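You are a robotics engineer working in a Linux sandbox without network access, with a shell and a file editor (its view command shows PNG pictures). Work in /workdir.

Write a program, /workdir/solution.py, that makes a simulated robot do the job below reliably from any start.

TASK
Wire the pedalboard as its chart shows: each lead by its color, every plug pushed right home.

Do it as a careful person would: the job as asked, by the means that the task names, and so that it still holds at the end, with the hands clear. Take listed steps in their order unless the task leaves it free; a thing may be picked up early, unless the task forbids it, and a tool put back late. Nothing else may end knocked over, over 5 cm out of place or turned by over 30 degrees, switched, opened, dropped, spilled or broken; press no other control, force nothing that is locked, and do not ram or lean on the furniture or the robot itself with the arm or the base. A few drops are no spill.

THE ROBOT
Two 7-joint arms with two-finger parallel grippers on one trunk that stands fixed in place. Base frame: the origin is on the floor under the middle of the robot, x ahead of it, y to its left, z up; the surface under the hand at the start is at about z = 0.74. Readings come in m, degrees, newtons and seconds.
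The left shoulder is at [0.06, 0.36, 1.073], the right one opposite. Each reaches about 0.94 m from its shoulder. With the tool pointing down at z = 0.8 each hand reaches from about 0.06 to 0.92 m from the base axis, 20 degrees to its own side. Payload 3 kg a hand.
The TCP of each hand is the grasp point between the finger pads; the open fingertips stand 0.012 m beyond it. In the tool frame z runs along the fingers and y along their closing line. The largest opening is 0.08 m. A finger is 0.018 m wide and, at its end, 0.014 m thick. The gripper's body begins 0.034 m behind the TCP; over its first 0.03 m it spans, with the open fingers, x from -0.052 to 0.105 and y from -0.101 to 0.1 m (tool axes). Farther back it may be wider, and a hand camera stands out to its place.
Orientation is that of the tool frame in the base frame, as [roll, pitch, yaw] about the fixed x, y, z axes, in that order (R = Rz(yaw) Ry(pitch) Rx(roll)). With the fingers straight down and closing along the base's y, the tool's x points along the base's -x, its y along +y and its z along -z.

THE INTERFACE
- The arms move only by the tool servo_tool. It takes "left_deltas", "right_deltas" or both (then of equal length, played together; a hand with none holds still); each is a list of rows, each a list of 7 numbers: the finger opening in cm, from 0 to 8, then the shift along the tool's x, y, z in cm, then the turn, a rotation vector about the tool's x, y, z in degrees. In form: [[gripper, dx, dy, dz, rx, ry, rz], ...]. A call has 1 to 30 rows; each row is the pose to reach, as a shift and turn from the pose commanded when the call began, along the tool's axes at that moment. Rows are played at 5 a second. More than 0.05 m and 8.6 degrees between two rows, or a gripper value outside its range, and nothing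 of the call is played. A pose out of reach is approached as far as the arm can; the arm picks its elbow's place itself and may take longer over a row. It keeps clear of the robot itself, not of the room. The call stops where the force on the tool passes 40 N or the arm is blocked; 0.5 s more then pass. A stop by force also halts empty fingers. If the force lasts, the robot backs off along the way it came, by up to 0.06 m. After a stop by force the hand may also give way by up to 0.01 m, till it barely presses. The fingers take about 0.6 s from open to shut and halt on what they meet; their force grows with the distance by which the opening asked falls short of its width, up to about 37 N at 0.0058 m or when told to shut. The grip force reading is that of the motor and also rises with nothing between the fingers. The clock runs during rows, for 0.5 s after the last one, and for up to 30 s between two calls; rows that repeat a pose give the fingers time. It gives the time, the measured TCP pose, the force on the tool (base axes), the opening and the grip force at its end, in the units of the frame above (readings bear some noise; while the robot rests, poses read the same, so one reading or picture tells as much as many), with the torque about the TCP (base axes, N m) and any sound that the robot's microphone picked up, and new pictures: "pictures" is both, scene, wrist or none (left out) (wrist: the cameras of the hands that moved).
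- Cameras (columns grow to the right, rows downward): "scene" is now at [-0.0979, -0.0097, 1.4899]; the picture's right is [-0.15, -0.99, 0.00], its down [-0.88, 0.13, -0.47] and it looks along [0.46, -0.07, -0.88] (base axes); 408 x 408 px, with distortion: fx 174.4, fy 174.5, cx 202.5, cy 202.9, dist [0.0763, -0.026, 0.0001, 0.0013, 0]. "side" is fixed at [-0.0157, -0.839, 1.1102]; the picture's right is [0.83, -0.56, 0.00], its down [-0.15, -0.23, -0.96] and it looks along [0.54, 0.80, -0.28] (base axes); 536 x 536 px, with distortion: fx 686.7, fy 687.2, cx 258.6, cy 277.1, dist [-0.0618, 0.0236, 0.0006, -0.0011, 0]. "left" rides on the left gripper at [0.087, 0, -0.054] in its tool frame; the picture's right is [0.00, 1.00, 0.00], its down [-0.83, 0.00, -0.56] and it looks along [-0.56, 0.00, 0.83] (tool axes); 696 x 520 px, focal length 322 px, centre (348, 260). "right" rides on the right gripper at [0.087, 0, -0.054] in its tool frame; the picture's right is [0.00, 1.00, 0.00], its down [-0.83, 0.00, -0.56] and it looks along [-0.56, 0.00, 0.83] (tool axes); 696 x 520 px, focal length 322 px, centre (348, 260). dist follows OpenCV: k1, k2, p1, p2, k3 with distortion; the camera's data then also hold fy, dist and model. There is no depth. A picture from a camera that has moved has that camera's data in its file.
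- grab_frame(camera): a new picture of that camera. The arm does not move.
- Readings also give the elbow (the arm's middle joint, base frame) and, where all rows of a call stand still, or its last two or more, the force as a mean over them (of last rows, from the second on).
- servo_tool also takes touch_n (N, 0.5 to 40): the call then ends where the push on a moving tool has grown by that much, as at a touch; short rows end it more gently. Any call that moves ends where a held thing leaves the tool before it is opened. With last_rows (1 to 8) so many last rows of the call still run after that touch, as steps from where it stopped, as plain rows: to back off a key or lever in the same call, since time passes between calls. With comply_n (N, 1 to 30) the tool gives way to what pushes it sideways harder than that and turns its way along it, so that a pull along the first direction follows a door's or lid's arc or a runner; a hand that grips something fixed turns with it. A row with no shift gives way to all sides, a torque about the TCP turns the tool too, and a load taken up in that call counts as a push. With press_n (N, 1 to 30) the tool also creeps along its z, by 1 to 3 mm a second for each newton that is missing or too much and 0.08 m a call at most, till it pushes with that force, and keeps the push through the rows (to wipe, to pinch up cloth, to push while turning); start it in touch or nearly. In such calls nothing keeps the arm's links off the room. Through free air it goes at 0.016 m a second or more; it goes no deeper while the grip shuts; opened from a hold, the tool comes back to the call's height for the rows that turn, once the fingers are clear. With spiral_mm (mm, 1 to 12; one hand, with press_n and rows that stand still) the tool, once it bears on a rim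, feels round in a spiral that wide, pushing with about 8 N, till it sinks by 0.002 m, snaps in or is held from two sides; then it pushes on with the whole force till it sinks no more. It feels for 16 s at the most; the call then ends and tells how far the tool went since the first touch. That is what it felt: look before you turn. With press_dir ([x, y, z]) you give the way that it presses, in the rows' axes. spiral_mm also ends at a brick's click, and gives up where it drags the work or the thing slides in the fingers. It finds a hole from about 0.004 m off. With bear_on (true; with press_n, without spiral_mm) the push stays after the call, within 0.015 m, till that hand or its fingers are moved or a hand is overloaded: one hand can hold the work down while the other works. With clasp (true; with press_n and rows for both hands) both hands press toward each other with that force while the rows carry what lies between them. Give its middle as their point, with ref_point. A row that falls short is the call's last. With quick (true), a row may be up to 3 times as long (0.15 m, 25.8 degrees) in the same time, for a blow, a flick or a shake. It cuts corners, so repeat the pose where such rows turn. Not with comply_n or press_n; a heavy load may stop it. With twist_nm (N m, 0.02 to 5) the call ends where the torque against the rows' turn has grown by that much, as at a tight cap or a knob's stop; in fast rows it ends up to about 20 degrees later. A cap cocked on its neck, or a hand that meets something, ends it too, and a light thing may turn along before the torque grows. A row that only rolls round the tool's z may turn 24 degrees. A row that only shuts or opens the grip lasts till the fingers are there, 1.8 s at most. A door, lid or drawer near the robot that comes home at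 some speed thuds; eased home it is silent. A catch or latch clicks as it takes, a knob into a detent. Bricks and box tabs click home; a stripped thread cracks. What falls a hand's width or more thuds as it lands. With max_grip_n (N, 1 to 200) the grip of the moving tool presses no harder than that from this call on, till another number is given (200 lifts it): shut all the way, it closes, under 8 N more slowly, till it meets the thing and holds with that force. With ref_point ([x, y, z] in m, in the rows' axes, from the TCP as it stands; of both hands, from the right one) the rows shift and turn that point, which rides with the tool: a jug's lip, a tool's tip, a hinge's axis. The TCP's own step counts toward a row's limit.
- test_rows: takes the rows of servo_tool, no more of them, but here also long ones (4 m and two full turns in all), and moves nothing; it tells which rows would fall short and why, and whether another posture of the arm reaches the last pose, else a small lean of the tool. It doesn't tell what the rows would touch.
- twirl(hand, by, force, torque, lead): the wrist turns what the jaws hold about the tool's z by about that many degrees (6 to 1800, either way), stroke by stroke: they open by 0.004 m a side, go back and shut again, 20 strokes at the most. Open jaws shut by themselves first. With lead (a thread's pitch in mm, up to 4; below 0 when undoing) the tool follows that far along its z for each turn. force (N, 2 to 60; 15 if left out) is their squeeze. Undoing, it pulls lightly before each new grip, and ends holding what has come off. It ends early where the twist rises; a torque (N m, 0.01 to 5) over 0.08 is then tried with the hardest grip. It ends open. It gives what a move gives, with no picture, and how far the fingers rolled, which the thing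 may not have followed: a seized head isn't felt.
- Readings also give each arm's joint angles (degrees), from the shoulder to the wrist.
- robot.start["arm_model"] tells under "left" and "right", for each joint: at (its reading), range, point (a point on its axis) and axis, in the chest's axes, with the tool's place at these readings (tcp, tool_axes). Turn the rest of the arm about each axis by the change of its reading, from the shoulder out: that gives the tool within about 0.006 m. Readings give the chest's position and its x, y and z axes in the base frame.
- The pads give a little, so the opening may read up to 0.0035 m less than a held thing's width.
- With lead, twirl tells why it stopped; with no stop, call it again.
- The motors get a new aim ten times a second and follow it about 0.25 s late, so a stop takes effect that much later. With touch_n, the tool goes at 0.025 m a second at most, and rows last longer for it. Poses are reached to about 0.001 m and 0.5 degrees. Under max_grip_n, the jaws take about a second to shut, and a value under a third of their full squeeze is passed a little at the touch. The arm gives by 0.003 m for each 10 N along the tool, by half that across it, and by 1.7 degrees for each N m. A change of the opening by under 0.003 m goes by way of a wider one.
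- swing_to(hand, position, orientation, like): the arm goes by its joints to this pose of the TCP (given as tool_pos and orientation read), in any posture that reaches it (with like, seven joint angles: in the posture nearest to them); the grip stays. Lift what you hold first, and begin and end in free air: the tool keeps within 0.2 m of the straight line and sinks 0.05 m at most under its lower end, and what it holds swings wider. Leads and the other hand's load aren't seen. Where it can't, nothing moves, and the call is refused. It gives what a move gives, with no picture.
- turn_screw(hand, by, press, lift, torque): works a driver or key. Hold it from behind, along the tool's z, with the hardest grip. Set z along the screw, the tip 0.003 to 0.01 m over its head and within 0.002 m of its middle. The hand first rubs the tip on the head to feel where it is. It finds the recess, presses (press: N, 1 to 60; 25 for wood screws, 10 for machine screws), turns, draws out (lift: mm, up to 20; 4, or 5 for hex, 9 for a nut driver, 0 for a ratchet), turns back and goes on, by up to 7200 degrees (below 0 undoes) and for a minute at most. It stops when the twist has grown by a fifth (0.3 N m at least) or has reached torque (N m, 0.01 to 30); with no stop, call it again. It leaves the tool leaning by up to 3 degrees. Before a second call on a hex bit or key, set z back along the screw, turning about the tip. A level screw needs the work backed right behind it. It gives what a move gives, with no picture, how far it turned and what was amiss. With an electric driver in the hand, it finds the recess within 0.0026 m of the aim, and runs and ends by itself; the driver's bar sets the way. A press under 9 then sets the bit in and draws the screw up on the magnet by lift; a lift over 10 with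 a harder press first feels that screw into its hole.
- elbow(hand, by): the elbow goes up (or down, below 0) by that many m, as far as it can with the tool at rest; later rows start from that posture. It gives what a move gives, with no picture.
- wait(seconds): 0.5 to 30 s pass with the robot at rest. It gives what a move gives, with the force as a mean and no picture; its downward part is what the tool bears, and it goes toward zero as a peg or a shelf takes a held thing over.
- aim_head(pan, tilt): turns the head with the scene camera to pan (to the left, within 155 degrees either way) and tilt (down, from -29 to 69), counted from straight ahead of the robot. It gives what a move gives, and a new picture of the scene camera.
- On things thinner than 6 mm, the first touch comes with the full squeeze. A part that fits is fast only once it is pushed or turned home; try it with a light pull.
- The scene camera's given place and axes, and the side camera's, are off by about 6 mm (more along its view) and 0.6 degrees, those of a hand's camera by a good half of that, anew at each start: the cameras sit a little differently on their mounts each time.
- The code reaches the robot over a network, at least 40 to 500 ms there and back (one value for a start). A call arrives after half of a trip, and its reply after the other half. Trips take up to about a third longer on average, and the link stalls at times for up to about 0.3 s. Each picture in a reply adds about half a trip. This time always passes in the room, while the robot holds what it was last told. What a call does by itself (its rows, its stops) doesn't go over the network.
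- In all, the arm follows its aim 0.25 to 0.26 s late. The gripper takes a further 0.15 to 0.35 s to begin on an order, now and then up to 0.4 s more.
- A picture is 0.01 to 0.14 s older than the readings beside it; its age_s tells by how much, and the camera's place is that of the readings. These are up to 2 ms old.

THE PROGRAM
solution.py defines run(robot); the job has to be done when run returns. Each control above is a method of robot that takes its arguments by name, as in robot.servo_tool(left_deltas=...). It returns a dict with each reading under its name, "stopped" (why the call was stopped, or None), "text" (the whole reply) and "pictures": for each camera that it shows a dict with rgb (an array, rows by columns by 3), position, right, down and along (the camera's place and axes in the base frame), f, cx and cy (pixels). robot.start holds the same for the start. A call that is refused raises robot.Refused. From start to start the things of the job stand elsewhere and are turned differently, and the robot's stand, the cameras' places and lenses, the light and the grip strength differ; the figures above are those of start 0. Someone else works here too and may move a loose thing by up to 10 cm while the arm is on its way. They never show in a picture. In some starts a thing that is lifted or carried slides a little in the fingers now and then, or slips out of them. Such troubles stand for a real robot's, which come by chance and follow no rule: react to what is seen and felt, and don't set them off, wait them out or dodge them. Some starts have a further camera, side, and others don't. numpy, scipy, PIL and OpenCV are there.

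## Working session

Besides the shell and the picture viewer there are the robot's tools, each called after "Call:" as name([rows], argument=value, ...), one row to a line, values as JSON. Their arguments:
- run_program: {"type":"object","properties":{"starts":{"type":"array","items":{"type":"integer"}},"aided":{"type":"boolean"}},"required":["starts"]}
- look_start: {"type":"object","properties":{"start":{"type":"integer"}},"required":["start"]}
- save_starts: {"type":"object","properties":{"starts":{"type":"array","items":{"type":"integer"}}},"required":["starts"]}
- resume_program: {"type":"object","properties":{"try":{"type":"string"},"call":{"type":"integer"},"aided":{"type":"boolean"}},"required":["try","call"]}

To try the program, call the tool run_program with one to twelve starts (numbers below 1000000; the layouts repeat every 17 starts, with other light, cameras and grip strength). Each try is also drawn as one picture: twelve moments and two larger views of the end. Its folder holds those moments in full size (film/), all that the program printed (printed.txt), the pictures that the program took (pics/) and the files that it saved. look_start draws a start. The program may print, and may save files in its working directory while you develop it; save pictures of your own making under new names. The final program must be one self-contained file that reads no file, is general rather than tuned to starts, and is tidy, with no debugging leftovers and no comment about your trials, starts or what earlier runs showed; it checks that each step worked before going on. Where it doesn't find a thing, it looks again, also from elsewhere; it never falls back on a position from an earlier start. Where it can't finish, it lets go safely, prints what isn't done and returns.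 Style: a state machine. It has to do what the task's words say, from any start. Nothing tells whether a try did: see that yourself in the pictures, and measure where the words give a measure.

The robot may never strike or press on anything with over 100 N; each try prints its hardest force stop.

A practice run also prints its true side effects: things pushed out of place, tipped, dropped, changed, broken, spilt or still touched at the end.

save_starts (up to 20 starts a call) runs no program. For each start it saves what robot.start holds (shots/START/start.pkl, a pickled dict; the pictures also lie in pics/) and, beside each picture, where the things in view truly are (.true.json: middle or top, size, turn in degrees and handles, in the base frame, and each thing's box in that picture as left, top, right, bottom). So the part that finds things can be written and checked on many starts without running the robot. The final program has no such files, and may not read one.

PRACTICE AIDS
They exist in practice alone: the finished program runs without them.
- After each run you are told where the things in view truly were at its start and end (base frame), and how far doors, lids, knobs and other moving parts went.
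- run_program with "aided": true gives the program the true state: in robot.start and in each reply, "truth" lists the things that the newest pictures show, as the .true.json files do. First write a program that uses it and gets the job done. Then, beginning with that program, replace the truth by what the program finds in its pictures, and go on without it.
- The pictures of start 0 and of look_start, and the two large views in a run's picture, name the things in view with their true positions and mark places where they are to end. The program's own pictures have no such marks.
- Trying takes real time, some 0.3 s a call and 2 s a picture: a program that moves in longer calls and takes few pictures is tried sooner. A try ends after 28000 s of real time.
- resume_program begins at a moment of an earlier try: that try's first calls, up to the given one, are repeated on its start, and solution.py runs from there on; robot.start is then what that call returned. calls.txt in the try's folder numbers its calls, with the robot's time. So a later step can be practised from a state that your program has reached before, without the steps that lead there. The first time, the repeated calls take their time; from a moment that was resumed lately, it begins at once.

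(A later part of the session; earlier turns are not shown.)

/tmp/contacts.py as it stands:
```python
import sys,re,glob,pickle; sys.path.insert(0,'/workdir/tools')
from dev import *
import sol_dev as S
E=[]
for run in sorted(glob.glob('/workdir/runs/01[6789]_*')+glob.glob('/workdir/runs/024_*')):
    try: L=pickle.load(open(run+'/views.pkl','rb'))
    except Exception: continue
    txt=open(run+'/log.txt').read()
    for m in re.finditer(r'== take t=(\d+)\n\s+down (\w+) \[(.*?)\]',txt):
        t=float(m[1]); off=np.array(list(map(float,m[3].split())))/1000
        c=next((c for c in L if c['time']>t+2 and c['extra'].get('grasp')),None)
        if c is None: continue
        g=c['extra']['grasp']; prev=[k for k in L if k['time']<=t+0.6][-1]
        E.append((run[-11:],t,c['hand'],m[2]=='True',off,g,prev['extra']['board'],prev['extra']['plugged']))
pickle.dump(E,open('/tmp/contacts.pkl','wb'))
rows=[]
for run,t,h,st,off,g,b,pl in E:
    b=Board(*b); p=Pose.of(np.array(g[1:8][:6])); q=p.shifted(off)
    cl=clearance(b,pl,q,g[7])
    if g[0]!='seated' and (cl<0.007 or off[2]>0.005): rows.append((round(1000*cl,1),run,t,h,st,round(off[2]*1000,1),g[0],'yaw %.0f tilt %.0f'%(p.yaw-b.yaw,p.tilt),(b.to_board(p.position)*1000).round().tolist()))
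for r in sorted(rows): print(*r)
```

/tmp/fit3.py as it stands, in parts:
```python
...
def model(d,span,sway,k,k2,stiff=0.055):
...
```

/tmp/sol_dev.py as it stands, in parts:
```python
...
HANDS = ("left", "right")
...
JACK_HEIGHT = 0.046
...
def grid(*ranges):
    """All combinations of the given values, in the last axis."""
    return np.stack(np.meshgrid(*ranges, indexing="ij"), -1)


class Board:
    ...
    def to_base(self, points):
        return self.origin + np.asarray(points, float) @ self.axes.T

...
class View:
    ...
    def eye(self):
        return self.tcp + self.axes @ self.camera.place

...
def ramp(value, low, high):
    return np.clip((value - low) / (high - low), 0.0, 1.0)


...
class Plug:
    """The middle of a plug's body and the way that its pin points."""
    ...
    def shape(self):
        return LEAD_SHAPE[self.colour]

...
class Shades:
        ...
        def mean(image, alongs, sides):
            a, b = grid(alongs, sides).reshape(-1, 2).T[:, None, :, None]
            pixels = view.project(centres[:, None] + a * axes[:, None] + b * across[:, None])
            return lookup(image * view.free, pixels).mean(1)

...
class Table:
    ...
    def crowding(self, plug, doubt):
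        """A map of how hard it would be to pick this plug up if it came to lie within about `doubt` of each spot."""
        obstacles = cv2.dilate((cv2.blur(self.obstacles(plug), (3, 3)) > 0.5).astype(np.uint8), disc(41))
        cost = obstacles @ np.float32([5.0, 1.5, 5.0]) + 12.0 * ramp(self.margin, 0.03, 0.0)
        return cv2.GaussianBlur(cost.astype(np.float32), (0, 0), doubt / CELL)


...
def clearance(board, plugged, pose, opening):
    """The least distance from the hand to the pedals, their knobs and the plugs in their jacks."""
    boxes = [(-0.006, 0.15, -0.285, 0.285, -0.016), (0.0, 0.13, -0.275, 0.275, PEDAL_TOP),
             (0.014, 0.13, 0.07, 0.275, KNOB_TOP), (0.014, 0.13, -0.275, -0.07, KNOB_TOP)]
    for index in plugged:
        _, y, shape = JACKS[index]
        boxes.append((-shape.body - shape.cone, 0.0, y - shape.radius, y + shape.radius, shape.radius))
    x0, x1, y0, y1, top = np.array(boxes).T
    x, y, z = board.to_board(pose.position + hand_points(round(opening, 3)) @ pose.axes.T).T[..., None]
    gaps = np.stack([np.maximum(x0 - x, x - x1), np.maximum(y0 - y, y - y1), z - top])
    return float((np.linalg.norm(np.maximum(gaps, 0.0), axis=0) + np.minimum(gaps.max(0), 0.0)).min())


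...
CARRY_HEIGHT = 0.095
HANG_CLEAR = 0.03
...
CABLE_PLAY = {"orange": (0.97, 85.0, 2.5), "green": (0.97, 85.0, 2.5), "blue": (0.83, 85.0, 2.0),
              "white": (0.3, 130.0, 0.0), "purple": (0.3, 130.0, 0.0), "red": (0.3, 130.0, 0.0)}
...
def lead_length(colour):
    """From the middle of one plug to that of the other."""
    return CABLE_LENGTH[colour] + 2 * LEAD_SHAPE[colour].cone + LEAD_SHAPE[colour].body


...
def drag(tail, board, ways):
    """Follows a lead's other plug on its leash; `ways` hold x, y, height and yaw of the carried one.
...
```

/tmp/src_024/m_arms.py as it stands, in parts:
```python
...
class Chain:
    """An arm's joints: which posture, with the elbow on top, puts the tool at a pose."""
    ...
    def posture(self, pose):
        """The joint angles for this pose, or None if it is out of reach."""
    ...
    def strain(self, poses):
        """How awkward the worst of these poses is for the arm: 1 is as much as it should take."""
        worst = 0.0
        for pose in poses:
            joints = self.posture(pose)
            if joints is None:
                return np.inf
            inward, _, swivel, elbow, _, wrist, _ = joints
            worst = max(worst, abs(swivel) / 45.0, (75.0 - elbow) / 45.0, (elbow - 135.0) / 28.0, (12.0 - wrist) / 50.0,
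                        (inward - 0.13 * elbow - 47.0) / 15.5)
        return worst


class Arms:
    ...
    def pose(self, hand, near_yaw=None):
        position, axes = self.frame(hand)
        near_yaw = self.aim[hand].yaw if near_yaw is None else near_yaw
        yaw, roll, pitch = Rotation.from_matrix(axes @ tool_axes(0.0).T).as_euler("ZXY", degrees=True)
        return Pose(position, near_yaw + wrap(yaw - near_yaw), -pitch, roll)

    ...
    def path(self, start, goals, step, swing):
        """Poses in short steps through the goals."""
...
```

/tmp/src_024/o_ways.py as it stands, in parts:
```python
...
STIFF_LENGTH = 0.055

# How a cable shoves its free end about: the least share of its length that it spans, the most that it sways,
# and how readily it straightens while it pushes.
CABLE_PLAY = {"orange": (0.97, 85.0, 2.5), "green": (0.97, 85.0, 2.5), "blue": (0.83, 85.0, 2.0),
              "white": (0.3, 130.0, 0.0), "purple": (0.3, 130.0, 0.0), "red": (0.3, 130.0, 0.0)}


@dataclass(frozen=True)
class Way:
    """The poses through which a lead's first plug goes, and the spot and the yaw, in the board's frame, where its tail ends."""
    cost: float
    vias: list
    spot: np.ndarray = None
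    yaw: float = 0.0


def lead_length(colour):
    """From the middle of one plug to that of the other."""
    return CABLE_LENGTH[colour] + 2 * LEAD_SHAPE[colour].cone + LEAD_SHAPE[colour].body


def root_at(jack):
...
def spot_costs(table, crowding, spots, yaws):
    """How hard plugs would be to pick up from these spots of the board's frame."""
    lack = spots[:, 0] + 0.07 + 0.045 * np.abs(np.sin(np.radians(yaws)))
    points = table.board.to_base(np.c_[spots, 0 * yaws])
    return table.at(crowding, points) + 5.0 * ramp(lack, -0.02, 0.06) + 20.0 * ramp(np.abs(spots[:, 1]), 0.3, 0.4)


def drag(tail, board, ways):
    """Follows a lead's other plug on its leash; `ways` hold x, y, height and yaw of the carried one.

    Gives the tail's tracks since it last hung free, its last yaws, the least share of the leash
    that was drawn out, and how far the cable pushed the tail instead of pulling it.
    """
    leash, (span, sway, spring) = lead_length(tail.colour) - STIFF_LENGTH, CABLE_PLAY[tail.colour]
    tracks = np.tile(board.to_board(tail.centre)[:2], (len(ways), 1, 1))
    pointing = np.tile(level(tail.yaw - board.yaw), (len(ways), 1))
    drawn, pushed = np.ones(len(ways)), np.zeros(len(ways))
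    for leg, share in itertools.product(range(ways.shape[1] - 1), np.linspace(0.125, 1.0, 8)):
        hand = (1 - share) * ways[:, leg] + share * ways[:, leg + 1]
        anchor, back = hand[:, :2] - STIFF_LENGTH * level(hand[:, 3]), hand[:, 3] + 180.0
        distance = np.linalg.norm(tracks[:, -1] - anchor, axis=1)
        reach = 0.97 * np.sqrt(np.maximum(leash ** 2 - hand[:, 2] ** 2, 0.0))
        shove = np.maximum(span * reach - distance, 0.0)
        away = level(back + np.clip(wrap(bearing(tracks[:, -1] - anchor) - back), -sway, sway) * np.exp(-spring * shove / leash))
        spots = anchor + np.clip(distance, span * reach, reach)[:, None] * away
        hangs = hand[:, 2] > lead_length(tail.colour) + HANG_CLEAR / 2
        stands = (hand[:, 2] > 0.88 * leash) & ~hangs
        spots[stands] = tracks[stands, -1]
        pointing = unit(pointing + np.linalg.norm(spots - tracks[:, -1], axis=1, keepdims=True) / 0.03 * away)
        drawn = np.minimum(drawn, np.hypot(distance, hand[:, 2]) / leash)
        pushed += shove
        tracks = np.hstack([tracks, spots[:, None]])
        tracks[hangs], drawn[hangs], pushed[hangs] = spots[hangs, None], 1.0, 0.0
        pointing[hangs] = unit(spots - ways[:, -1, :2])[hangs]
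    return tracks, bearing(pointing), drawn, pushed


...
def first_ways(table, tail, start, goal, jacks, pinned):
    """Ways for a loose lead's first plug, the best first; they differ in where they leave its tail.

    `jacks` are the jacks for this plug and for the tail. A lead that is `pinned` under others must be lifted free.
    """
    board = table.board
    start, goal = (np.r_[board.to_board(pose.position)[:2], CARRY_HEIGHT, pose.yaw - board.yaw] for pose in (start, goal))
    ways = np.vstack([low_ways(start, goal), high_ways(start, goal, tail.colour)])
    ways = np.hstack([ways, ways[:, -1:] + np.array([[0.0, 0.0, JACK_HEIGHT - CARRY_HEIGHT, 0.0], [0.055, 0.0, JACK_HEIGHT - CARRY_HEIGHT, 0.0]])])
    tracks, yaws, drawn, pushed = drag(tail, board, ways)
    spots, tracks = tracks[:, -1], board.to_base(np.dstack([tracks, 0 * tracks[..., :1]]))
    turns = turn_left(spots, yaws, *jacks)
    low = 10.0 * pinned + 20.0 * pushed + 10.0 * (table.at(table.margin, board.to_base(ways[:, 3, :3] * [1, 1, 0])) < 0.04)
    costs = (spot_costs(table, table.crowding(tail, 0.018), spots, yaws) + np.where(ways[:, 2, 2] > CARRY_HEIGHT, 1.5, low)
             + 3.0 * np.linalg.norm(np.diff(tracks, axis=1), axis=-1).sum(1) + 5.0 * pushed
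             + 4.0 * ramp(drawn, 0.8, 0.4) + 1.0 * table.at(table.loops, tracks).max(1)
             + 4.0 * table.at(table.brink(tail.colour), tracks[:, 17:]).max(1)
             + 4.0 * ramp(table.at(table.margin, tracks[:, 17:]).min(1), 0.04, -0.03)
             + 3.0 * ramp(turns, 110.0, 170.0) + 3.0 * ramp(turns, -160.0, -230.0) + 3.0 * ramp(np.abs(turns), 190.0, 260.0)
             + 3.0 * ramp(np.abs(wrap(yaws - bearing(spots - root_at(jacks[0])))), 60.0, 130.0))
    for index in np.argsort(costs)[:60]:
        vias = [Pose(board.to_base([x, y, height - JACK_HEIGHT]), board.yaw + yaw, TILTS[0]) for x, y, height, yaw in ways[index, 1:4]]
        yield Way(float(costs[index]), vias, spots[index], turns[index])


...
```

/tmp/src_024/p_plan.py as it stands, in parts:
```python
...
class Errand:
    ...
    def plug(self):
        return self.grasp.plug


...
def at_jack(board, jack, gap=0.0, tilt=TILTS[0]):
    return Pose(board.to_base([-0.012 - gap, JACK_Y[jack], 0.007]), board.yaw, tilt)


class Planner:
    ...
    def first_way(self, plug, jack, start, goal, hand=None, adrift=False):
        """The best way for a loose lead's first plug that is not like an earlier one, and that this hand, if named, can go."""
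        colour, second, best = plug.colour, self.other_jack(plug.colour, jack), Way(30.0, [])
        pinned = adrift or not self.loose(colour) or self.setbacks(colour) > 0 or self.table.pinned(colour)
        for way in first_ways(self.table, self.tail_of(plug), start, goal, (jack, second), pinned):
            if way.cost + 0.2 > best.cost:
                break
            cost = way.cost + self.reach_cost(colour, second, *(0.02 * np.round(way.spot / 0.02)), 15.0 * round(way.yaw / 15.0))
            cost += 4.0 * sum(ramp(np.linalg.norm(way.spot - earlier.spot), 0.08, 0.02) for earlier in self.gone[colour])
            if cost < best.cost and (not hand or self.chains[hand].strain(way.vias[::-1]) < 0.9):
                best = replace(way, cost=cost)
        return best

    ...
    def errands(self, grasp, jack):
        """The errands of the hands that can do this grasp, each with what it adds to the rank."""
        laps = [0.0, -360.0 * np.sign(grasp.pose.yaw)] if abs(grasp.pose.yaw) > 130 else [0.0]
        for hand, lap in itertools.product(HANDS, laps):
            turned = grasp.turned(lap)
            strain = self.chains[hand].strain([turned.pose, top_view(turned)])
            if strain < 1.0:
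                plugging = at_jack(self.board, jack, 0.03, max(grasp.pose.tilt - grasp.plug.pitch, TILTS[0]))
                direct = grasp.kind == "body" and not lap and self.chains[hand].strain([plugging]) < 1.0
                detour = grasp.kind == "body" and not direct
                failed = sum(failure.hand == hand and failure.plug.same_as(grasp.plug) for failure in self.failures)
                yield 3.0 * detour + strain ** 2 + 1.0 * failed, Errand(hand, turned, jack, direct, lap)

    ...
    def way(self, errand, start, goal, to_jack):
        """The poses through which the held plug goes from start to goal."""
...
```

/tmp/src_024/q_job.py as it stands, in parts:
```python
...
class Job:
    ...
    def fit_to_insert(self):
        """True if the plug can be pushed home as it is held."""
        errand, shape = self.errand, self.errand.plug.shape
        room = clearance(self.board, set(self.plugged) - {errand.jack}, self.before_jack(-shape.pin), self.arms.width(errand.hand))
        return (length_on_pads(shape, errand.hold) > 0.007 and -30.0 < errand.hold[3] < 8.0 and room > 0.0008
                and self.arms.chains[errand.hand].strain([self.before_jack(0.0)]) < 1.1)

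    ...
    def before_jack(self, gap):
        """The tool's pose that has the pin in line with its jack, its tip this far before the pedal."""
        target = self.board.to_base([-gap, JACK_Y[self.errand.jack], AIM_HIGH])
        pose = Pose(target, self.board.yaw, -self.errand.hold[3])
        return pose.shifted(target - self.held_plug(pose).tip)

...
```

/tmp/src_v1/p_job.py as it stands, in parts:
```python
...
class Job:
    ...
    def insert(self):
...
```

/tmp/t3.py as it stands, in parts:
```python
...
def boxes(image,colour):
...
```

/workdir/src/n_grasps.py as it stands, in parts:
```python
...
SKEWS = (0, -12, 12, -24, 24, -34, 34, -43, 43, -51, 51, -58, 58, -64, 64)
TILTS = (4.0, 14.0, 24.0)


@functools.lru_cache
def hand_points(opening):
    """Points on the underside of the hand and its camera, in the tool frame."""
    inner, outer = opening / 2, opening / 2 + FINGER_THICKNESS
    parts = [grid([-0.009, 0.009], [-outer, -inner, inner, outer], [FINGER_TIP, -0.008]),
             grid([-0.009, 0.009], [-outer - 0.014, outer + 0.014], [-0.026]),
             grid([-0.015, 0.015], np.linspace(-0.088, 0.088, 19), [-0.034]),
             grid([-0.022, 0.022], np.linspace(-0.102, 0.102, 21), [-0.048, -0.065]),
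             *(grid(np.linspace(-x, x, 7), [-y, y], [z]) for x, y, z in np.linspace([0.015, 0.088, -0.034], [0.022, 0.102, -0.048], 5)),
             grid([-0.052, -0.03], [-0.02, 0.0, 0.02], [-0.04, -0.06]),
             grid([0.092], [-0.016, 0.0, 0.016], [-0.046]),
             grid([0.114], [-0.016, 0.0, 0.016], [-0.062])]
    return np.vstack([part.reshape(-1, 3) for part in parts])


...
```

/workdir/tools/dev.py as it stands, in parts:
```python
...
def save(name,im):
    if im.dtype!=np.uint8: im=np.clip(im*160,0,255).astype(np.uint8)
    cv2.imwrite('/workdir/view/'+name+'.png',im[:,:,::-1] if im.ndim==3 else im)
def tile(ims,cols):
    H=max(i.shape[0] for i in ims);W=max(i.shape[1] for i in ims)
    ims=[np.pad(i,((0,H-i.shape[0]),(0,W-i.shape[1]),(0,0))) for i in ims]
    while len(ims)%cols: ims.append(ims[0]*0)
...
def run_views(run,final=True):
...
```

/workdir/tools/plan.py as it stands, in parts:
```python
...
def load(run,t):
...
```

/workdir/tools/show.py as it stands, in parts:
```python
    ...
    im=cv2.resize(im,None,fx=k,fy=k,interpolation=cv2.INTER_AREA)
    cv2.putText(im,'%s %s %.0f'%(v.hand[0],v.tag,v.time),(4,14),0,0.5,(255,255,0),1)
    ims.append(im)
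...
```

```bash
cd /workdir && python3 - <<'E'
p='src/n_grasps.py'; s=open(p).read()
s=s.replace("""             *(grid(np.linspace(-x, x, 7), [-y, y], [z]) for x, y, z in np.linspace([0.015, 0.088, -0.034], [0.022, 0.102, -0.048], 5)),
""","""             *(grid(np.linspace(-x, x, 7), [-y, y], [z]) for x, y, z in HAND_ENDS),
""")
s=s.replace("""TILTS = (4.0, 14.0, 24.0)
""","""TILTS = (4.0, 14.0, 24.0)

# Half the depth, half the width and the place along the tool's z of the gripper's bevelled ends.
HAND_ENDS = ((0.015, 0.093, -0.034), (0.015, 0.096, -0.036), (0.016, 0.099, -0.039), (0.017, 0.101, -0.042), (0.02, 0.102, -0.047), (0.02, 0.102, -0.054))
""")
open(p,'w').write(s)

p='src/m_arms.py'; s=open(p).read()
s=s.replace("(75.0 - elbow) / 45.0","(78.0 - elbow) / 42.0")
open(p,'w').write(s)

p='src/p_plan.py'; s=open(p).read()
s=s.replace("""                plugging = at_jack(self.board, jack, 0.03, max(grasp.pose.tilt - grasp.plug.pitch, TILTS[0]))
                direct = grasp.kind == "body" and not lap and self.chains[hand].strain([plugging]) < 1.0
""","""                plugging = [at_jack(self.board, jack, gap, max(grasp.pose.tilt - grasp.plug.pitch, TILTS[0])) for gap in (0.0, 0.04)]
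                direct = grasp.kind == "body" and not lap and self.chains[hand].strain(plugging) < 1.0
""")
open(p,'w').write(s)

p='src/q_job.py'; s=open(p).read()
s=s.replace("self.arms.chains[errand.hand].strain([self.before_jack(0.0)]) < 1.1)","self.arms.chains[errand.hand].strain([self.before_jack(0.0), self.before_jack(-shape.pin)]) < 1.1)")
open(p,'w').write(s)
E
python3 /tmp/contacts.py | awk '$5=="True" && $6>5 || $1<1.5' | grep -v "017_start31\|017_start26"
cat > /tmp/reach.py <<'E'
import sys,pickle,glob; sys.path.insert(0,'/workdir/tools')
from dev import *
for run in sorted(glob.glob('/workdir/runs/024_*')):
    L=pickle.load(open(run+'/views.pkl','rb')); m=pickle.load(open(run+'/model.pkl','rb'))
    b=Board(*L[-1]['extra']['board']); ch={h:Chain(m[h],np.array([0,0,1.0731]),np.eye(3)) for h in HANDS}
    def el(h,j,t=4):
        q=ch[h].posture(at_jack(b,j,0,t)); return -1 if q is None else round(q[3])
    print(run[-2:],b.origin[:2]*1000,'L',[el('left',j) for j in (8,9,10,11,12)],'R',[el('right',j) for j in (1,2,3,4,5)])
E
python3 /tmp/reach.py
```

```text
-4.5 024_start78 1418.0 left False -0.3 body yaw 79 tilt 13 [-124.0, 219.0, -31.0]
-4.2 024_start76 217.0 right False 1.1 body yaw -43 tilt 14 [-95.0, -228.0, -31.0]
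-3.2 017_start27 654.0 left False 0.0 body yaw 29 tilt 11 [-82.0, -64.0, -31.0]
-2.8 017_start32 1637.0 left True 1.8 body yaw 64 tilt 17 [-111.0, 19.0, -30.0]
-2.6 024_start74 857.0 right False 0.7 body yaw -86 tilt 2 [-110.0, -230.0, -32.0]
-2.1 017_start27 277.0 left True 5.5 body yaw 58 tilt 23 [-81.0, 180.0, -30.0]
-2.0 017_start27 507.0 left False 0.6 body yaw 29 tilt 2 [-92.0, -67.0, -32.0]
-1.6 017_start27 706.0 left True 0.5 body yaw -117 tilt 4 [-117.0, -111.0, -29.0]
-1.0 017_start28 538.0 right False 0.5 body yaw -83 tilt 2 [-130.0, -128.0, -32.0]
-0.8 017_start19 811.0 left False -0.8 body yaw -82 tilt 24 [-99.0, -64.0, -30.0]
-0.8 024_start84 938.0 left True 6.0 body yaw 73 tilt 23 [-93.0, 219.0, -30.0]
-0.5 017_start23 551.0 right True 7.8 body yaw 62 tilt 24 [-85.0, 96.0, -30.0]
-0.5 019_start58 405.0 left True 14.3 body yaw 69 tilt 24 [-86.0, 241.0, -30.0]
-0.4 024_start78 1231.0 left True 2.9 body yaw -83 tilt 4 [-119.0, 25.0, -32.0]
-0.3 018_start40 269.0 left True 11.0 body yaw 67 tilt 23 [-86.0, 277.0, -30.0]
-0.3 024_start74 1378.0 left True 3.1 body yaw -86 tilt 9 [-120.0, 26.0, -31.0]
-0.3 024_start84 478.0 left True 10.9 body yaw 65 tilt 24 [-85.0, 125.0, -30.0]
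-0.2 016_start26 289.0 right False 0.7 body yaw 93 tilt 2 [-126.0, 35.0, -29.0]
-0.1 019_start52 797.0 right False 0.3 body yaw -102 tilt 3 [-144.0, -190.0, -32.0]
0.1 017_start23 255.0 left True 12.3 body yaw 67 tilt 24 [-86.0, 276.0, -30.0]
0.1 019_start52 243.0 right True 12.8 body yaw 78 tilt 23 [-95.0, 281.0, -30.0]
0.1 024_start74 419.0 left True 10.1 body yaw 71 tilt 23 [-90.0, 276.0, -30.0]
0.3 017_start32 1795.0 right False 0.5 body yaw 57 tilt -9 [-119.0, 10.0, -28.0]
0.5 024_start81 911.0 right False 0.6 body yaw 75 tilt 23 [-98.0, 222.0, -30.0]
0.9 024_start69 230.0 right False 1.3 body yaw -103 tilt 3 [-145.0, -190.0, -32.0]
1.2 017_start23 1175.0 left False -0.6 cable yaw -93 tilt 4 [-145.0, -87.0, -32.0]
1.2 017_start24 386.0 left False 0.6 body yaw 60 tilt 1 [-116.0, 93.0, -29.0]
14.0 017_start33 571.0 right True 9.9 body yaw 22 tilt 0 [-98.0, -40.0, -30.0]
51 [532.2 -93.3] L [90, 83, 74, 58, 33] R [103, 111, 116, 121, 127]
62 [ 631.8 -110.7] L [59, 42, -1, -1, -1] R [85, 94, 99, 104, 111]
69 [569.5 -31.3] L [91, 84, 74, 56, -1] R [93, 101, 105, 109, 115]
70 [648.8  16.4] L [85, 78, 69, 51, -1] R [47, 65, 74, 81, 90]
74 [562.7  -8.3] L [99, 92, 85, 71, 59] R [85, 95, 100, 105, 112]
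76 [511.7 -15.2] L [106, 99, 92, 80, 69] R [98, 107, 112, 116, 123]
78 [636.1 129.2] L [108, 104, 100, 92, 87] R [-1, -1, -1, 38, 65]
80 [601.9  11.2] L [95, 89, 81, 68, 56] R [68, 80, 87, 93, 101]
81 [520.8 -72.9] L [98, 91, 84, 71, 59] R [100, 109, 114, 119, 127]
84 [662.8 -23.8] L [75, 68, 58, -1, -1] R [46, 66, 75, 82, 92]
```

```bash
cd /workdir && cat src/f_table.py; awk '/== approach t=202/,/== lift t=2[23]/' runs/024_start76/log.txt | cut -c1-200
```

```text
# ---------------------------------------------------------------- what lies on the table

CELL = 0.001
MAP_X, MAP_Y = np.arange(-0.38, 0.0, CELL), np.arange(-0.48, 0.48, CELL)
TRACE_STEP = 0.005
RAISED_REACH = {1: 0.115, 2: 0.165}


class Table:
    """The loose plugs before the board, and maps of the cables, drawn in the board's frame."""

    def __init__(self, pictures):
        self.pictures = pictures
        self.board, self.plugged = pictures[0].board, pictures[0].plugged
        self.points = self.board.to_base(grid(MAP_X, MAP_Y, [0.003 - JACK_HEIGHT])[:, :, 0]).astype(np.float32)
        self.pixels = [shades.view.project(self.points).astype(np.float32) for shades in pictures]
        self.nearest = np.argmin([np.linalg.norm((self.points - shades.view.eye)[..., :2], axis=-1) - lookup(shades.view.free, pixels)
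                                  for shades, pixels in zip(pictures, self.pixels)], 0).astype(np.uint8)
        self.lying = {colour: self.mosaic([shades.cable(colour) for shades in pictures]) for colour in LEAD_SHAPE}
        self.raised = self.raised_cables()
        self.plugs = {}

    def mosaic(self, images):
        return np.choose(self.nearest, [lookup(image.astype(np.float32), pixels) for image, pixels in zip(images, self.pixels)])

    def cells(self, points):
        return (self.board.to_board(points)[..., 1::-1] - [MAP_Y[0], MAP_X[0]]) / CELL

    def at(self, chart, points):
        """The values of a map at these points."""
        cells = self.cells(points)
        return lookup(chart, cells.reshape(-1, cells.shape[-2], 2)).reshape(cells.shape[:-1] + chart.shape[2:])

    def raised_cables(self):
        """For each lead that is plugged in, where all pictures allow its cable to stand above the table."""
        ends = collections.Counter(self.plugged.values())
        raised = {colour: np.zeros_like(self.lying[colour]) for colour in ends}
        absent = {colour: [(1 - cv2.dilate(shades.cable(colour), disc(3))) * shades.view.free
                           for shades in self.pictures] for colour in ends}
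        rows = MAP_X > -RAISED_REACH[2]
        for height in np.arange(0.008, 0.045, 0.004) if ends else ():
            pixels = [shades.view.project(self.points[rows] + height * UP) for shades in self.pictures]
            shown = np.max([lookup(shades.view.free, where) for shades, where in zip(self.pictures, pixels)], 0)
            for colour, count in ends.items():
                there = shown * (1 - np.max([lookup(image, where) for image, where in zip(absent[colour], pixels)], 0))
                raised[colour][rows] = np.maximum(raised[colour][rows], there * (MAP_X[rows, None] > -RAISED_REACH[count]))
        return raised

    def loops(self):
        """A map of the cables of the leads that are plugged in."""
        return np.max([0 * self.margin, *self.raised.values(), *(self.lying[colour] for colour in self.raised)], 0)

    def margin(self):
        """How far each spot lies within the grey table top; below 0 outside it."""
        bare = self.mosaic([(shades.chroma < 0.16) * (shades.image.mean(-1) > 0.45) * shades.view.free for shades in self.pictures])
        bare = cv2.morphologyEx((bare > 0.5).astype(np.uint8), cv2.MORPH_OPEN, disc(7))
        bare[np.ix_(MAP_X > -0.17, np.abs(MAP_Y) < 0.27)] = 1
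        labels, _ = ndimage.label(cv2.morphologyEx(bare, cv2.MORPH_CLOSE, np.ones((41, 41))))
        top = ndimage.binary_fill_holes(labels == labels[-1, len(MAP_Y) // 2]).astype(np.uint8)
        return CELL * (cv2.distanceTransform(top, cv2.DIST_L2, 3) - cv2.distanceTransform(1 - top, cv2.DIST_L2, 3))

    def find_plugs(self, colour, count):
        """Notes the clearest plugs of this colour on the table, `count` at the most."""
        found = merge_plugs([plug for shades in self.pictures for plug in shades.plugs(colour)]) if count else []
        on_table = [plug for plug in found if self.at(self.margin, plug.centre[None])[0] > (-0.025 if plug.score > 0.75 else 0.005)]
        self.plugs[colour] = on_table[:count]

    def trace(self, colour, start, yaw, length):
        """Follows a cable from `start`, in steps of TRACE_STEP, for as long as it shows."""
        ridge = cv2.GaussianBlur(self.lying[colour], (0, 0), 1.2)
        bends = np.arange(-40.0, 40.1, 4.0)
        points, unseen = [np.array([start[0], start[1], TABLE_Z + 0.003])], 0
        while len(points) * TRACE_STEP < length and unseen < 6:
            ways = direction(yaw + bends, 0 * bends).T
            ahead = points[-1] + np.array([0.8, 1.3, 1.8])[:, None] * TRACE_STEP * ways[:, None]
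            scores = self.at(ridge, ahead).mean(1) - 0.002 * np.abs(bends)
            unseen = 0 if scores.max() > 0.25 else unseen + 1
            yaw += 0.0 if unseen else bends[scores.argmax()]
            points.append(points[-1] + TRACE_STEP * direction(yaw))
        return np.array(points[:len(points) - unseen])

    def cable_of(self, plug):
        return self.trace(plug.colour, plug.root, plug.yaw + 180.0, CABLE_LENGTH[plug.colour])

    @remembered
    def course(self, colour):
        """Points along the middle of a loose lead, a fifth of a step apart."""
        lines = [np.vstack([plug.along(plug.shape.body / 2 - np.arange(0.0, 0.03, TRACE_STEP)), self.cable_of(plug)])
                 for plug in self.plugs[colour]]
        lines = [np.vstack([line, line[-1] + np.outer([1, 2, 3], line[-1] - line[-2])]) for line in lines]
        return np.vstack([np.zeros((0, 3))] + [line[:-1] + share * np.diff(line, axis=0) for line in lines for share in np.arange(5) / 5])

    def lies_on(self, upper, lower):
        """True if the two loose leads cross and it is the upper's colour that shows there."""
        near = cdist(self.course(upper)[:, :2], self.course(lower)[:, :2]) < 0.005
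        if not near.any():
            return False
        hiding = self.at(self.lying[upper], self.course(lower)[near.any(0)]).sum()
        hidden = self.at(self.lying[lower], self.course(upper)[near.any(1)]).sum()
        return hiding > 1.3 * hidden + 1.5

    def pinned(self, colour):
        """True if this loose lead crosses one that is plugged in."""
        return bool(np.sum(self.at(self.loops, self.course(colour)) > 0.5) > 1)

    def plug_at_end(self, colour, cable):
        """A stand-in, with no score, for a plug that doesn't show: it lies where its cable ends."""
        shape = LEAD_SHAPE[colour]
        yaw = bearing(cable[-1] - cable[-4]) if len(cable) > 3 else 0.0
        return Plug(colour, cable[-1] + (shape.cone + shape.body / 2) * direction(yaw), yaw)

    def cable_from(self, jack):
        """The cable that leaves the plug in this jack."""
        colour, shape = self.plugged[jack], JACKS[jack][2]
        root = self.board.to_base([-shape.body - shape.cone, JACK_Y[jack], 0.0])
        eye = min((shades.view.eye for shades in self.pictures), key=lambda eye: np.linalg.norm(eye - root))
        start = eye + (root - eye) * (eye[2] - TABLE_Z) / (eye[2] - root[2])
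        return self.trace(colour, start, self.board.yaw + 180.0, 1.1 * CABLE_LENGTH[colour])

    def stroke(self, chart, start, end, radius, value):
        cv2.line(chart, *(tuple(map(int, np.round(self.cells(point)))) for point in (start, end)), value, int(round(2 * radius / CELL)))

    def outlines(self, plugs):
        solid = np.zeros((len(MAP_X), len(MAP_Y)), np.float32)
        for plug in plugs:
            shape = plug.shape
            self.stroke(solid, *plug.along(np.array([-1, 1]) * (shape.body / 2 - 0.003)), shape.radius, 1.0)
            self.stroke(solid, plug.root, plug.along(shape.body / 2 + shape.pin - 0.002), shape.pin_radius, 1.0)
        return solid

    @remembered
    def brink(self, colour):
        """A map of where a plug of this colour might shove that of another lead over the table's edge."""
        solid = self.outlines(plug for other, plugs in self.plugs.items() if other != colour for plug in plugs)
        return cv2.GaussianBlur(cv2.dilate(solid * ramp(self.margin, 0.08, 0.04), disc(71)), (0, 0), 0.012 / CELL)

    def obstacles(self, plug):
        """A map of what may be in the way of this plug, in three layers: other plugs, lying cables, raised cables."""
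        solid = self.outlines(other for other in itertools.chain(*self.plugs.values()) if not other.same_as(plug))
        white = self.lying["white"].copy()
        self.stroke(white, plug.along(plug.shape.body / 2), plug.tip, plug.shape.pin_radius + 0.002, 0.0)
        lying, raised = (np.max([0 * solid, *(chart for colour, chart in charts.items() if colour != plug.colour)], 0)
                         for charts in ({**self.lying, "white": white}, self.raised))
        return np.dstack([solid, lying, raised])

    @remembered
    def crowding(self, plug, doubt):
        """A map of how hard it would be to pick this plug up if it came to lie within about `doubt` of each spot."""
        obstacles = cv2.dilate((cv2.blur(self.obstacles(plug), (3, 3)) > 0.5).astype(np.uint8), disc(41))
        cost = obstacles @ np.float32([5.0, 1.5, 5.0]) + 12.0 * ramp(self.margin, 0.03, 0.0)
        return cv2.GaussianBlur(cost.astype(np.float32), (0, 0), doubt / CELL)
== approach t=202
  >> right purple 9 True (d93 y-226 h6 yaw-95 p0 s0.88) [body skew-51 tilt24 open46 behind-5 z17 cost3.5]
== measure_plug t=211
   fit (d93 y-225 h6 yaw-94 p-1 s1.00) [body skew-51 tilt14 open46 behind-5 z16 cost3.7]
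== take t=217
   down False [0.7 0.3 1.1] [-0.5 -0.3  2.1]
   shut 9.6 [ -1.3   0.   11.5 -14.3] [-0.6 -0.2  1.8]
== lift t=234
```

```bash
cd /workdir && python3 - <<'E'
p='src/n_grasps.py'; s=open(p).read()
s=s.replace("""        boxes.append((-shape.body - shape.cone, 0.0, y - shape.radius, y + shape.radius, shape.radius))
""","""        for length, radius in ((shape.body, shape.radius), (shape.body + shape.cone, shape.cone_radius)):
            boxes.append((-length, 0.0, y - radius, y + radius, radius))
""")
open(p,'w').write(s)
E
cat > /tmp/d2.py <<'E'
import sys; sys.path.insert(0,'/workdir/tools')
from dev import *
import sol_dev as S
b=Board(0.6,0,0.786,0.0)
for colour,lows in (('orange',[(-160,60),(-140,60),(-140,30),(-120,30),(-100,30),(-120,120),(-140,90),(-160,30),(-160,90),(-180,60)]),('blue',[(-160,120),(-140,90),(-140,30)])):
  for lx,ly in lows:
    H=lead_length(colour)+HANG_CLEAR; low=np.array([lx/1000,ly/1000,CARRY_HEIGHT,90]); high=np.r_[low[0],low[1]-(lead_length(colour)-0.1),H,90]
    goal=np.array([-0.075,0,CARRY_HEIGHT,0])
    ways=np.array([[[-0.2,0,CARRY_HEIGHT,90],[-0.16,0,H,90],high,low,goal]])
    ways = np.hstack([ways, ways[:, -1:] + np.array([[0.0, 0.0, JACK_HEIGHT - CARRY_HEIGHT, 0.0], [0.055, 0.0, JACK_HEIGHT - CARRY_HEIGHT, 0.0]])])
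    tail=Plug(colour,b.to_base([-0.2,-0.23,-0.04]),-90)
    out=[]
    base=S.CABLE_PLAY[colour]
    for play in (base,(base[0],base[1],1.0),(base[0],base[1],0.0),(0.8,130,0.0)):
        S.CABLE_PLAY[colour]=play
        tr,yaw,_,_=drag(tail,b,ways); out.append('(%4.0f %4.0f %4.0f)'%(*(tr[0,-1]*1000),yaw[0]))
    S.CABLE_PLAY[colour]=base
    print(colour,lx,ly,*out)
E
python3 /tmp/d2.py
```

```text
orange -160 60 (-192 -123 -122) (-173 -139 -114) (-156 -149 -109) (-161 -132 -132)
orange -140 60 (-181 -132 -116) (-158 -148 -108) (-141 -156 -104) (-140 -135 -125)
orange -140 30 (-178 -135 -114) (-158 -148 -106) (-141 -156 -102) (-139 -149 -117)
orange -120 30 (-178 -135 -114) (-158 -148 -105) (-141 -156 -100) (-121 -149 -111)
orange -100 30 (-178 -135 -113) (-158 -148 -104) (-141 -156  -98) (-103 -147 -104)
orange -120 120 (-211 -101 -134) (-171 -140 -110) (-141 -156  -98) (-110 -136  -90)
orange -140 90 (-198 -116 -125) (-170 -140 -111) (-141 -156 -101) (-140 -135 -107)
orange -160 30 (-186 -128 -119) (-169 -141 -112) (-154 -150 -107) (-158 -147 -120)
orange -160 90 (-203 -112 -128) (-182 -132 -117) (-158 -148 -108) (-164 -131 -115)
orange -180 60 (-201 -114 -128) (-185 -129 -120) (-172 -139 -116) (-180 -129 -139)
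blue -160 120 (-205 -236 -105) (-186 -241 -104) (-162 -245 -103) (-162 -236 -105)
blue -140 90 (-152 -251 -103) (-152 -251 -103) (-152 -251 -103) (-140 -246 -108)
blue -140 30 (-155 -286  -97) (-155 -286  -97) (-155 -286  -97) (-140 -287  -99)
```

```bash
cd /workdir && python3 - <<'E'
p='src/o_ways.py'; s=open(p).read()
s=s.replace('''# How a cable shoves its free end about: the least share of its length that it spans, the most that it sways,
# and how readily it straightens while it pushes.
CABLE_PLAY = {"orange": (0.97, 85.0, 2.5), "green": (0.97, 85.0, 2.5), "blue": (0.83, 85.0, 2.0),
              "white": (0.3, 130.0, 0.0), "purple": (0.3, 130.0, 0.0), "red": (0.3, 130.0, 0.0)}
''','''# How a cable shoves its free end about: the least share of its length that it spans, the most that it sways,
# and how readily it straightens while it pushes. A thick cable may spring straight or buckle; a thin one is limp.
SPRINGY, BUCKLED, LIMP = (0.97, 85.0, 2.5), (0.8, 130.0, 0.0), (0.3, 130.0, 0.0)
CABLE_PLAY = {"orange": (SPRINGY, BUCKLED), "green": (SPRINGY, BUCKLED), "blue": ((0.83, 85.0, 2.0), BUCKLED),
              "white": (LIMP,), "purple": (LIMP,), "red": (LIMP,)}
''')
s=s.replace("def drag(tail, board, ways):","def drag(tail, board, ways, play):")
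s=s.replace("lead_length(tail.colour) - STIFF_LENGTH, CABLE_PLAY[tail.colour]","lead_length(tail.colour) - STIFF_LENGTH, play")
s=s.replace("""    tracks, yaws, drawn, pushed = drag(tail, board, ways)
""","""    outcomes = [drag(tail, board, ways, play) for play in CABLE_PLAY[tail.colour]]
    awkward = np.mean([spot_costs(table, table.crowding(tail, 0.018), tracks[:, -1], yaws) for tracks, yaws, _, _ in outcomes], 0)
    tracks, yaws, drawn, pushed = outcomes[0]
""")
s=s.replace("costs = (spot_costs(table, table.crowding(tail, 0.018), spots, yaws) + np.where(","costs = (awkward + np.where(")
open(p,'w').write(s)
p='src/p_plan.py'; s=open(p).read()
s=s.replace("""            cost += 4.0 * sum(ramp(np.linalg.norm(way.spot - earlier.spot), 0.08, 0.02) for earlier in self.gone[colour])
""","""            cost += 4.0 * sum(way.likeness(earlier) for earlier in self.gone[colour])
""")
open(p,'w').write(s)
p='src/o_ways.py'; s=open(p).read()
s=s.replace("""    yaw: float = 0.0


def lead_length""","""    yaw: float = 0.0

    def likeness(self, other):
        gaps = self.spot - other.spot, self.vias[-1].position - other.vias[-1].position
        return ramp(sum(map(np.linalg.norm, gaps)), 0.1, 0.01)


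def lead_length""")
open(p,'w').write(s)
E
cat tools/plan.py; python3 tools/plan.py 024_start78:870 024_start78:962 024_start74:1100 024_start81:960 024_start62:900 q 2>&1 | cut -c1-220
```

```text
"""plan.py RUN t [t ...]: plans offline from the survey at that time and draws the maps"""
import sys; sys.path.insert(0,'/workdir/tools')
from dev import *
from maps import ortho
def load(run,t):
    cams,V=run_views(run); S=[v for v in V if v.tag=='survey']; t=min(S,key=lambda v:abs(v.time-t)).time
    views=[v for v in S if v.time==t]; ex=views[0].extra; board=Board(*ex['board'])
    model=pickle.load(open(sorted(glob.glob(f'/workdir/runs/{run}*'))[0]+'/model.pkl','rb'))
    chains={h:Chain(model[h],np.array([0,0,1.0731]),np.eye(3)) for h in HANDS}
    return views,ex,board,chains
def draw(table,views,errand=None,step=0.0014):
    im=np.ascontiguousarray(ortho(views,table.board,step))
    P=lambda p:(lambda q:(int((0.38-q[1])/step),int((0.03-q[0])/step)))(table.board.to_board(p))
    pts=table.board.to_base(grid(np.arange(0.03,-0.30,-step),np.arange(0.38,-0.40,-step),[0.])[:,:,0])
    m=table.at(table.margin,pts); im[np.abs(m)<0.001]=(255,0,255)
    if table.raised:
        r=table.at(np.max(list(table.raised.values()),0),pts)>0.5; im[r]=im[r]//2+np.uint8([120,120,0])
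    for p in itertools.chain(*table.plugs.values()):
        cv2.line(im,P(p.root),P(p.tip),(0,255,255),1)
        for q in table.cable_of(p)[::2]: cv2.circle(im,P(q),0,(0,0,0),-1)
    if errand:
        g=errand.grasp
        for s in (-1,1):
            c=[g.pose.position+turn('z',g.pose.yaw)@[x,s*(g.opening/2+y),0] for x,y in((-.009,0),(.009,0),(.009,.014),(-.009,.014))]
            cv2.polylines(im,[np.array([P(q) for q in c])],True,(255,0,0),1)
    return im
if __name__=='__main__':
    ims=[]
    for a in [x for x in sys.argv[1:] if x!="q"]:
        run,t=a.split(':'); views,ex,board,chains=load(run,float(t)); t0=time.time()
        QUIET[0]=sys.argv[-1]=="q"
        table=Table([Shades(v,board,ex['plugged']) for v in views]); t1=time.time()
        pl=Planner(table,ex['wiring'],chains,[],collections.defaultdict(list)); t2=time.time(); e=pl.next_errand(None); t3=time.time(); QUIET[0]=False
        print(a,'%.1f %.1f %.1f'%(t1-t0,t2-t1,t3-t2),e and (e.hand,e.plug.colour,e.jack,e.direct,plug_text(board,e.plug),grasp_text(e.grasp)))
        if e:
            e.hold=np.array([e.grasp.behind,0,0.007,-4]); e.origin=e.grasp.pose
            if e.direct: pl.way(e,e.grasp.pose.at_height(CARRY_Z),at_jack(board,e.jack,0.06).at_height(CARRY_Z),True)
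            else: pl.resting_place(e,e.grasp.pose)
        im=draw(table,views,e); cv2.putText(im,a,(4,im.shape[0]-6),0,0.5,(255,255,0),2); ims.append(im)
    save('a',tile(ims,min(3,len(ims))))
024_start78:870 1.1 0.4 1.2 ('left', 'white', 7, np.True_, '(d188 y-229 h6 yaw-92 p0 s0.99)', '[body skew0 tilt4 open25 behind2 z15 cost0.0]')
   via [-85.  260.  378.8] tail [-138.8  231.4] 102 c2.1 low [-72. -38.] 0
024_start78:962 1.0 0.3 1.7 ('left', 'white', 7, np.True_, '(d187 y-228 h6 yaw-92 p0 s0.97)', '[body skew0 tilt4 open25 behind2 z15 cost0.0]')
   via [-85.  260.  378.8] tail [-138.8  231.4] 102 c2.1 low [-72. -38.] 0
024_start74:1100 1.1 0.3 2.1 ('right', 'orange', 1, np.True_, '(d200 y215 h6 yaw90 p0 s1.00)', '[body skew0 tilt4 open27 behind2 z14 cost0.0]')
   via [-160.    88.2  265.8] tail [-184.8   67.4] -120 c4.1 low [-160.  224.] 90
024_start81:960 1.4 0.2 1.6 ('left', 'orange', 2, np.True_, '(d231 y-33 h6 yaw-83 p0 s1.00)', '[body skew0 tilt4 open27 behind2 z14 cost0.0]')
   via [-140.   224.8  265.8] tail [-179.6  280.1] 117 c3.5 low [-140.   89.] -90
024_start62:900 1.3 0.2 4.1 ('right', 'orange', 1, np.True_, '(d238 y249 h6 yaw92 p0 s1.00)', '[body skew0 tilt4 open27 behind2 z14 cost0.0]')
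   via [-160.   148.2  265.8] tail [-200.1   82.8] -129 c3.2 low [-160.  284.] 90
```

```bash
cd /workdir && grep -B9 "== give_up_jack" runs/024_start{69,70,74}/log.txt | cut -c9-200 | grep -v "jacks\|== "; echo; grep -B3 "== lay_down" runs/024_start{78,80,74,76}/log.txt | cut -c9-200 | grep "lifted\|hold"
```

```text
_start69/log.txt-   shut 9.3 [ 2.   0.  11.7 -3.9] [-0.2 -0.1  0. ]
_start69/log.txt-   lifted True 9.4 over 0.00 [ 0.2  0.  -0.2]
_start69/log.txt-   hold [ 2.1  0.1 12.1 -3.1] 0.95
_start69/log.txt-   conveyed True 10.0 [ 0.   0.1 -0.8]
_start69/log.txt-   hold [ 2.4  0.1 12.3 -0.5] 0.93

_start69/log.txt-   !! move failed in move push None {'left': array([-8. ,  0.3,  0.1, -0.2, -0. ,  0. ])} {'left': array([52., 79., -6., 31.,  5., 70., 58.])}
_start69/log.txt-   push 8.0 [-2.2  1.5  0.9] [-0.2 -0.3 -0.1]  False
_start69/log.txt-   spiral -0.2 [-2.7 -2.  -0.2] 
_start69/log.txt-   hold [ 0.7 -0.1  7.9 -1.2] 1.00
_start69/log.txt-   push 8.0 [0.  1.6 1.6] [-0.9  0.9 -0.2]  False
_start69/log.txt-   spiral 0.5 [-2.2 -1.7 -0.4] 

_start70/log.txt-   down False [-0.6 -0.9 -1.3] [-0.2  0.1  0.7]
_start70/log.txt-   shut 10.0 [-1.5  0.   9.6 -4.1] [-0.1  0.1  0.1]
_start70/log.txt-   lifted True 10.0 over 0.00 [-0.3  0.2  0.1]
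_start70/log.txt-   hold [ -8.    0.   11.9 -15.4] 0.57
_start70/log.txt-   conveyed True 10.0 [-0.1 -0.2 -0.3]
_start70/log.txt-   hold [ -6.3   0.1  16.7 -16.7] 0.45

_start74/log.txt-   lifted True 12.2 over 0.00 [ 0.   0.  -0.2]
_start74/log.txt-   hold [ 10.8   0.1  15.  -22.2] 0.43
_start74/log.txt-   via [-160.  -148.2  265.8] tail [-209.2  -80.4] 127 c9.4 low [-160. -284.] -90
_start74/log.txt-   conveyed True 12.2 [ 0.2 -0.2  0. ]
_start74/log.txt-   hold [ 25.5   0.1   6.4 -11.9] 0.36

_start74/log.txt-   shut 10.0 [ 2.   0.  11.2 -4.3] [ 0.1 -0.1  0.6]
_start74/log.txt-   lifted True 10.0 over 0.00 [0.  0.2 0.2]
_start74/log.txt-   hold [ 1.5  0.1 12.  -3.4] 0.91
_start74/log.txt-   conveyed True 10.0 [ 1.   0.  -0.2]
_start74/log.txt-   hold [ 2.4  0.1 12.3 -2.2] 0.95

_start78/log.txt-   lifted True 10.3 over 0.00 [0.2 0.1 0.1]
_start78/log.txt-   hold [ 3.   0.1  6.9 14.6] 0.98
_start80/log.txt-   lifted True 12.3 over 0.00 [-0.4  0.2 -0.1]
_start80/log.txt-   hold [ 2.4  0.2 12.7 -2.1] 0.86
_start74/log.txt-   hold [ 25.5   0.1   6.4 -11.9] 0.36
_start74/log.txt-   lifted True 3.6 over 0.00 [-0.4 -0.2 -0.2]
_start74/log.txt-   hold [ 2.4  0.1 12.3 -2.2] 0.95
_start74/log.txt-   lifted True 9.9 over 0.00 [-0.1  0.3 -0.1]
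_start74/log.txt-   hold [-4.6  0.1  8.8 -3.8] 0.91
_start76/log.txt-   lifted True 10.1 over 0.00 [ 0.   0.1 -0.1]
_start76/log.txt-   hold [-1.   0.1 12.8  9.8] 0.86
```

```bash
cd /workdir && cat src/e_held.py
```

```text
# ---------------------------------------------------------------- the plug in the fingers

GAMMA = 2.2
HOLD_SPREAD = np.array([0.002, 0.0005, 0.0015, 3.0])
WIDER = np.array([0.0, 0.0008, 0.0])


def hold_frame(holds):
    """The centre and axis, in the tool frame, of plugs held as (ahead, aside, deep, pitch)."""
    ahead, aside, deep, pitch = np.moveaxis(np.asarray(holds), -1, 0)
    pitch = np.radians(pitch)
    return np.stack([-ahead, aside, deep], -1), np.stack([-np.cos(pitch), 0 * pitch, -np.sin(pitch)], -1)


def hold_pixels(view, holds, marks):
    """Pixels of marks on held plugs: (along the axis, radius, angle from the side that faces the camera)."""
    centre, axis = hold_frame(holds)
    across = unit(np.cross(axis, centre - view.camera.place))
    facing = np.cross(axis, across)
    along, radius, angle = np.array(marks).T[..., None]
    spokes = np.cos(np.radians(angle)) * facing[..., None, :] + np.sin(np.radians(angle)) * across[..., None, :]
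    return view.project(view.tcp + (centre[..., None, :] + along * axis[..., None, :] + radius * spokes) @ view.axes.T)


def plug_edges(shape):
    """Marks on a held plug's edges, and for each whether the lead's colour lies inside or outside it."""
    half = shape.body / 2
    edges = [(-half, shape.cone_radius, angle, -1) for angle in np.linspace(-85, 85, 11)]
    edges += [(-half - shape.cone, shape.cable_radius, angle, 1) for angle in np.linspace(-70, 70, 7)]
    for side in (-1, 1):
        edges += [(half - shape.rounding, shape.radius, side * angle, 1) for angle in (32, 42, 52, 62, 72)]
        edges += [(1.2 * shape.rounding - half, shape.radius, side * angle, 1) for angle in (85, 95, 105, 115)]
        edges += [(-half - share * shape.cone, (1 - share) * shape.cone_radius + share * (shape.cable_radius + 0.00075), side * 92, 0)
                  for share in (0.45, 0.6, 0.75, 0.9)]
    return np.array(edges)[:, :3], np.array(edges)[:, 3]


def rough_hold(view, colour, expected):
    """The hold, on a coarse grid, whose edges part the lead's colour from the rest best."""
    marks, inside = plug_edges(LEAD_SHAPE[colour])
    share = cv2.GaussianBlur(near_share(view.image, colour), (0, 0), 1.2)
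    holds = grid(np.arange(-0.016, 0.0201, 0.001), [0.0], np.arange(-0.008, 0.0171, 0.001),
                 expected[3] + np.arange(-30.0, 31.0, 3.0)).reshape(-1, 4)
    inner, outer = (lookup(share, hold_pixels(view, holds, marks[inside != 0] + side * WIDER)) for side in (-1, 1))
    scores = ((inner - outer) * inside[inside != 0]).mean(1)
    return holds[(scores - 0.006 * np.linalg.norm((holds - expected) / HOLD_SPREAD, axis=1)).argmax()]


def measure_hold(view, colour, expected):
    """How the plug sits in the fingers, and the share of its edges that show where they then should."""
    marks, _ = plug_edges(LEAD_SHAPE[colour])
    light = view.image ** GAMMA
    hold = rough_hold(view, colour, expected)
    for reach in (3.0, 2.0, 1.5, 1.5):
        pixels = hold_pixels(view, hold, marks)
        normals = unit(hold_pixels(view, hold, marks + WIDER) - pixels)
        offsets = np.arange(-reach, reach + 0.01, 0.1)
        outer, inner = (lookup(light, pixels[:, None] + (offsets + gap)[:, None] * normals[:, None]) for gap in (0.8, -0.8))
        peak = np.linalg.norm(outer - inner, axis=-1).argmax(1)
        step = np.linalg.norm(outer ** (1 / GAMMA) - inner ** (1 / GAMMA), axis=-1)[np.arange(len(peak)), peak]
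        weights = ramp(step, 0.03, 0.15) * (peak > 0) * (peak < len(offsets) - 1)
        edges = pixels + offsets[peak, None] * normals

        def misses(x):
            off = ((hold_pixels(view, expected + x * HOLD_SPREAD, marks) - edges) * normals).sum(1)
            return np.r_[weights * off / 0.3, x]

        fit = least_squares(misses, (hold - expected) / HOLD_SPREAD, loss="soft_l1")
        hold = expected + fit.x * HOLD_SPREAD
    return hold, float((np.abs(fit.fun[:-4]) < 2.5 * weights).mean())


def near_share(image, colour):
    """Like colour_share, but also for white where it stands against the dark pads."""
    if colour == "white":
        return ramp(image.min(-1), 0.2, 0.45) * ramp(np.ptp(image, axis=-1), 0.3, 0.2)
    return colour_share(image, colour)


def over_pads(view, but=None):
    """How much of either dark finger pad is hidden by cables, other than that of the colour `but`."""
    outline = np.r_[grid(np.linspace(-0.001, 0.009, 12), [-0.0075])[:, 0], grid([0.009], np.linspace(-0.007, 0.003, 12))[:, 0]]
    hidden = []
    for side in (-1, 1):
        points = [[(x, side * (view.opening / 2 + y), z) for x, z in outline] for y in np.linspace(0.003, 0.006, 4)]
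        image = lookup(view.image, view.project(view.tcp + np.array(points) @ view.axes.T))
        shares = [colour_share(image, colour) for colour in LEAD_SHAPE if colour not in (but, "white")]
        hidden.append(float(np.maximum.reduce(shares).mean()))
    return max(hidden)


def pinched_colour(view):
    """The colour of the cable that comes out between the shut pads."""
    points = grid([0.0095], np.linspace(-0.005, 0.005, 21), np.linspace(0.007, 0.014, 8))[0]
    image = lookup(view.image, view.project(view.tcp + points @ view.axes.T))
    shares = {colour: 0.17 if colour == "white" else colour_share(image, colour).mean() for colour in LEAD_SHAPE}
    dev("   pinched", {colour: round(float(share), 2) for colour, share in shares.items() if share > 0.01})  #DEV
    return max(shares, key=shares.get)


def length_on_pads(shape, hold):
    """How much of the held plug's body lies between the pads."""
    centre, axis = hold_frame(hold)
    x, _, z = (centre + np.outer(np.arange(-shape.body / 2, shape.body / 2, 0.0005), axis)).T
    return 0.0005 * np.sum((np.abs(x) < 0.009) & (z < 0.012))
```

```bash
cd /workdir && python3 - <<'E'
import sys; sys.path.insert(0,'/workdir/tools')
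from dev import *
ims=[]
for run,ts in (('024_start51',(90,106)),('024_start74',(95,150)),('024_start70',(1000,1030))):
    cams,V=run_views(run)
    for v in V:
        if ts[0]<=v.time<=ts[1] and v.tag in('lift','line_up'):
            im=np.clip(255*(v.image/1.4)**.8,0,255).astype(np.uint8)[::-1,::-1][20:300,200:500]
            im=cv2.resize(im,None,fx=1.4,fy=1.4,interpolation=cv2.INTER_CUBIC)
            cv2.putText(im,'%s %s %.0f'%(run[-2:],v.tag,v.time),(4,14),0,0.5,(255,255,0),1); ims.append(im)
save('a',tile(ims,3))
E
```

```text
(no output)
```

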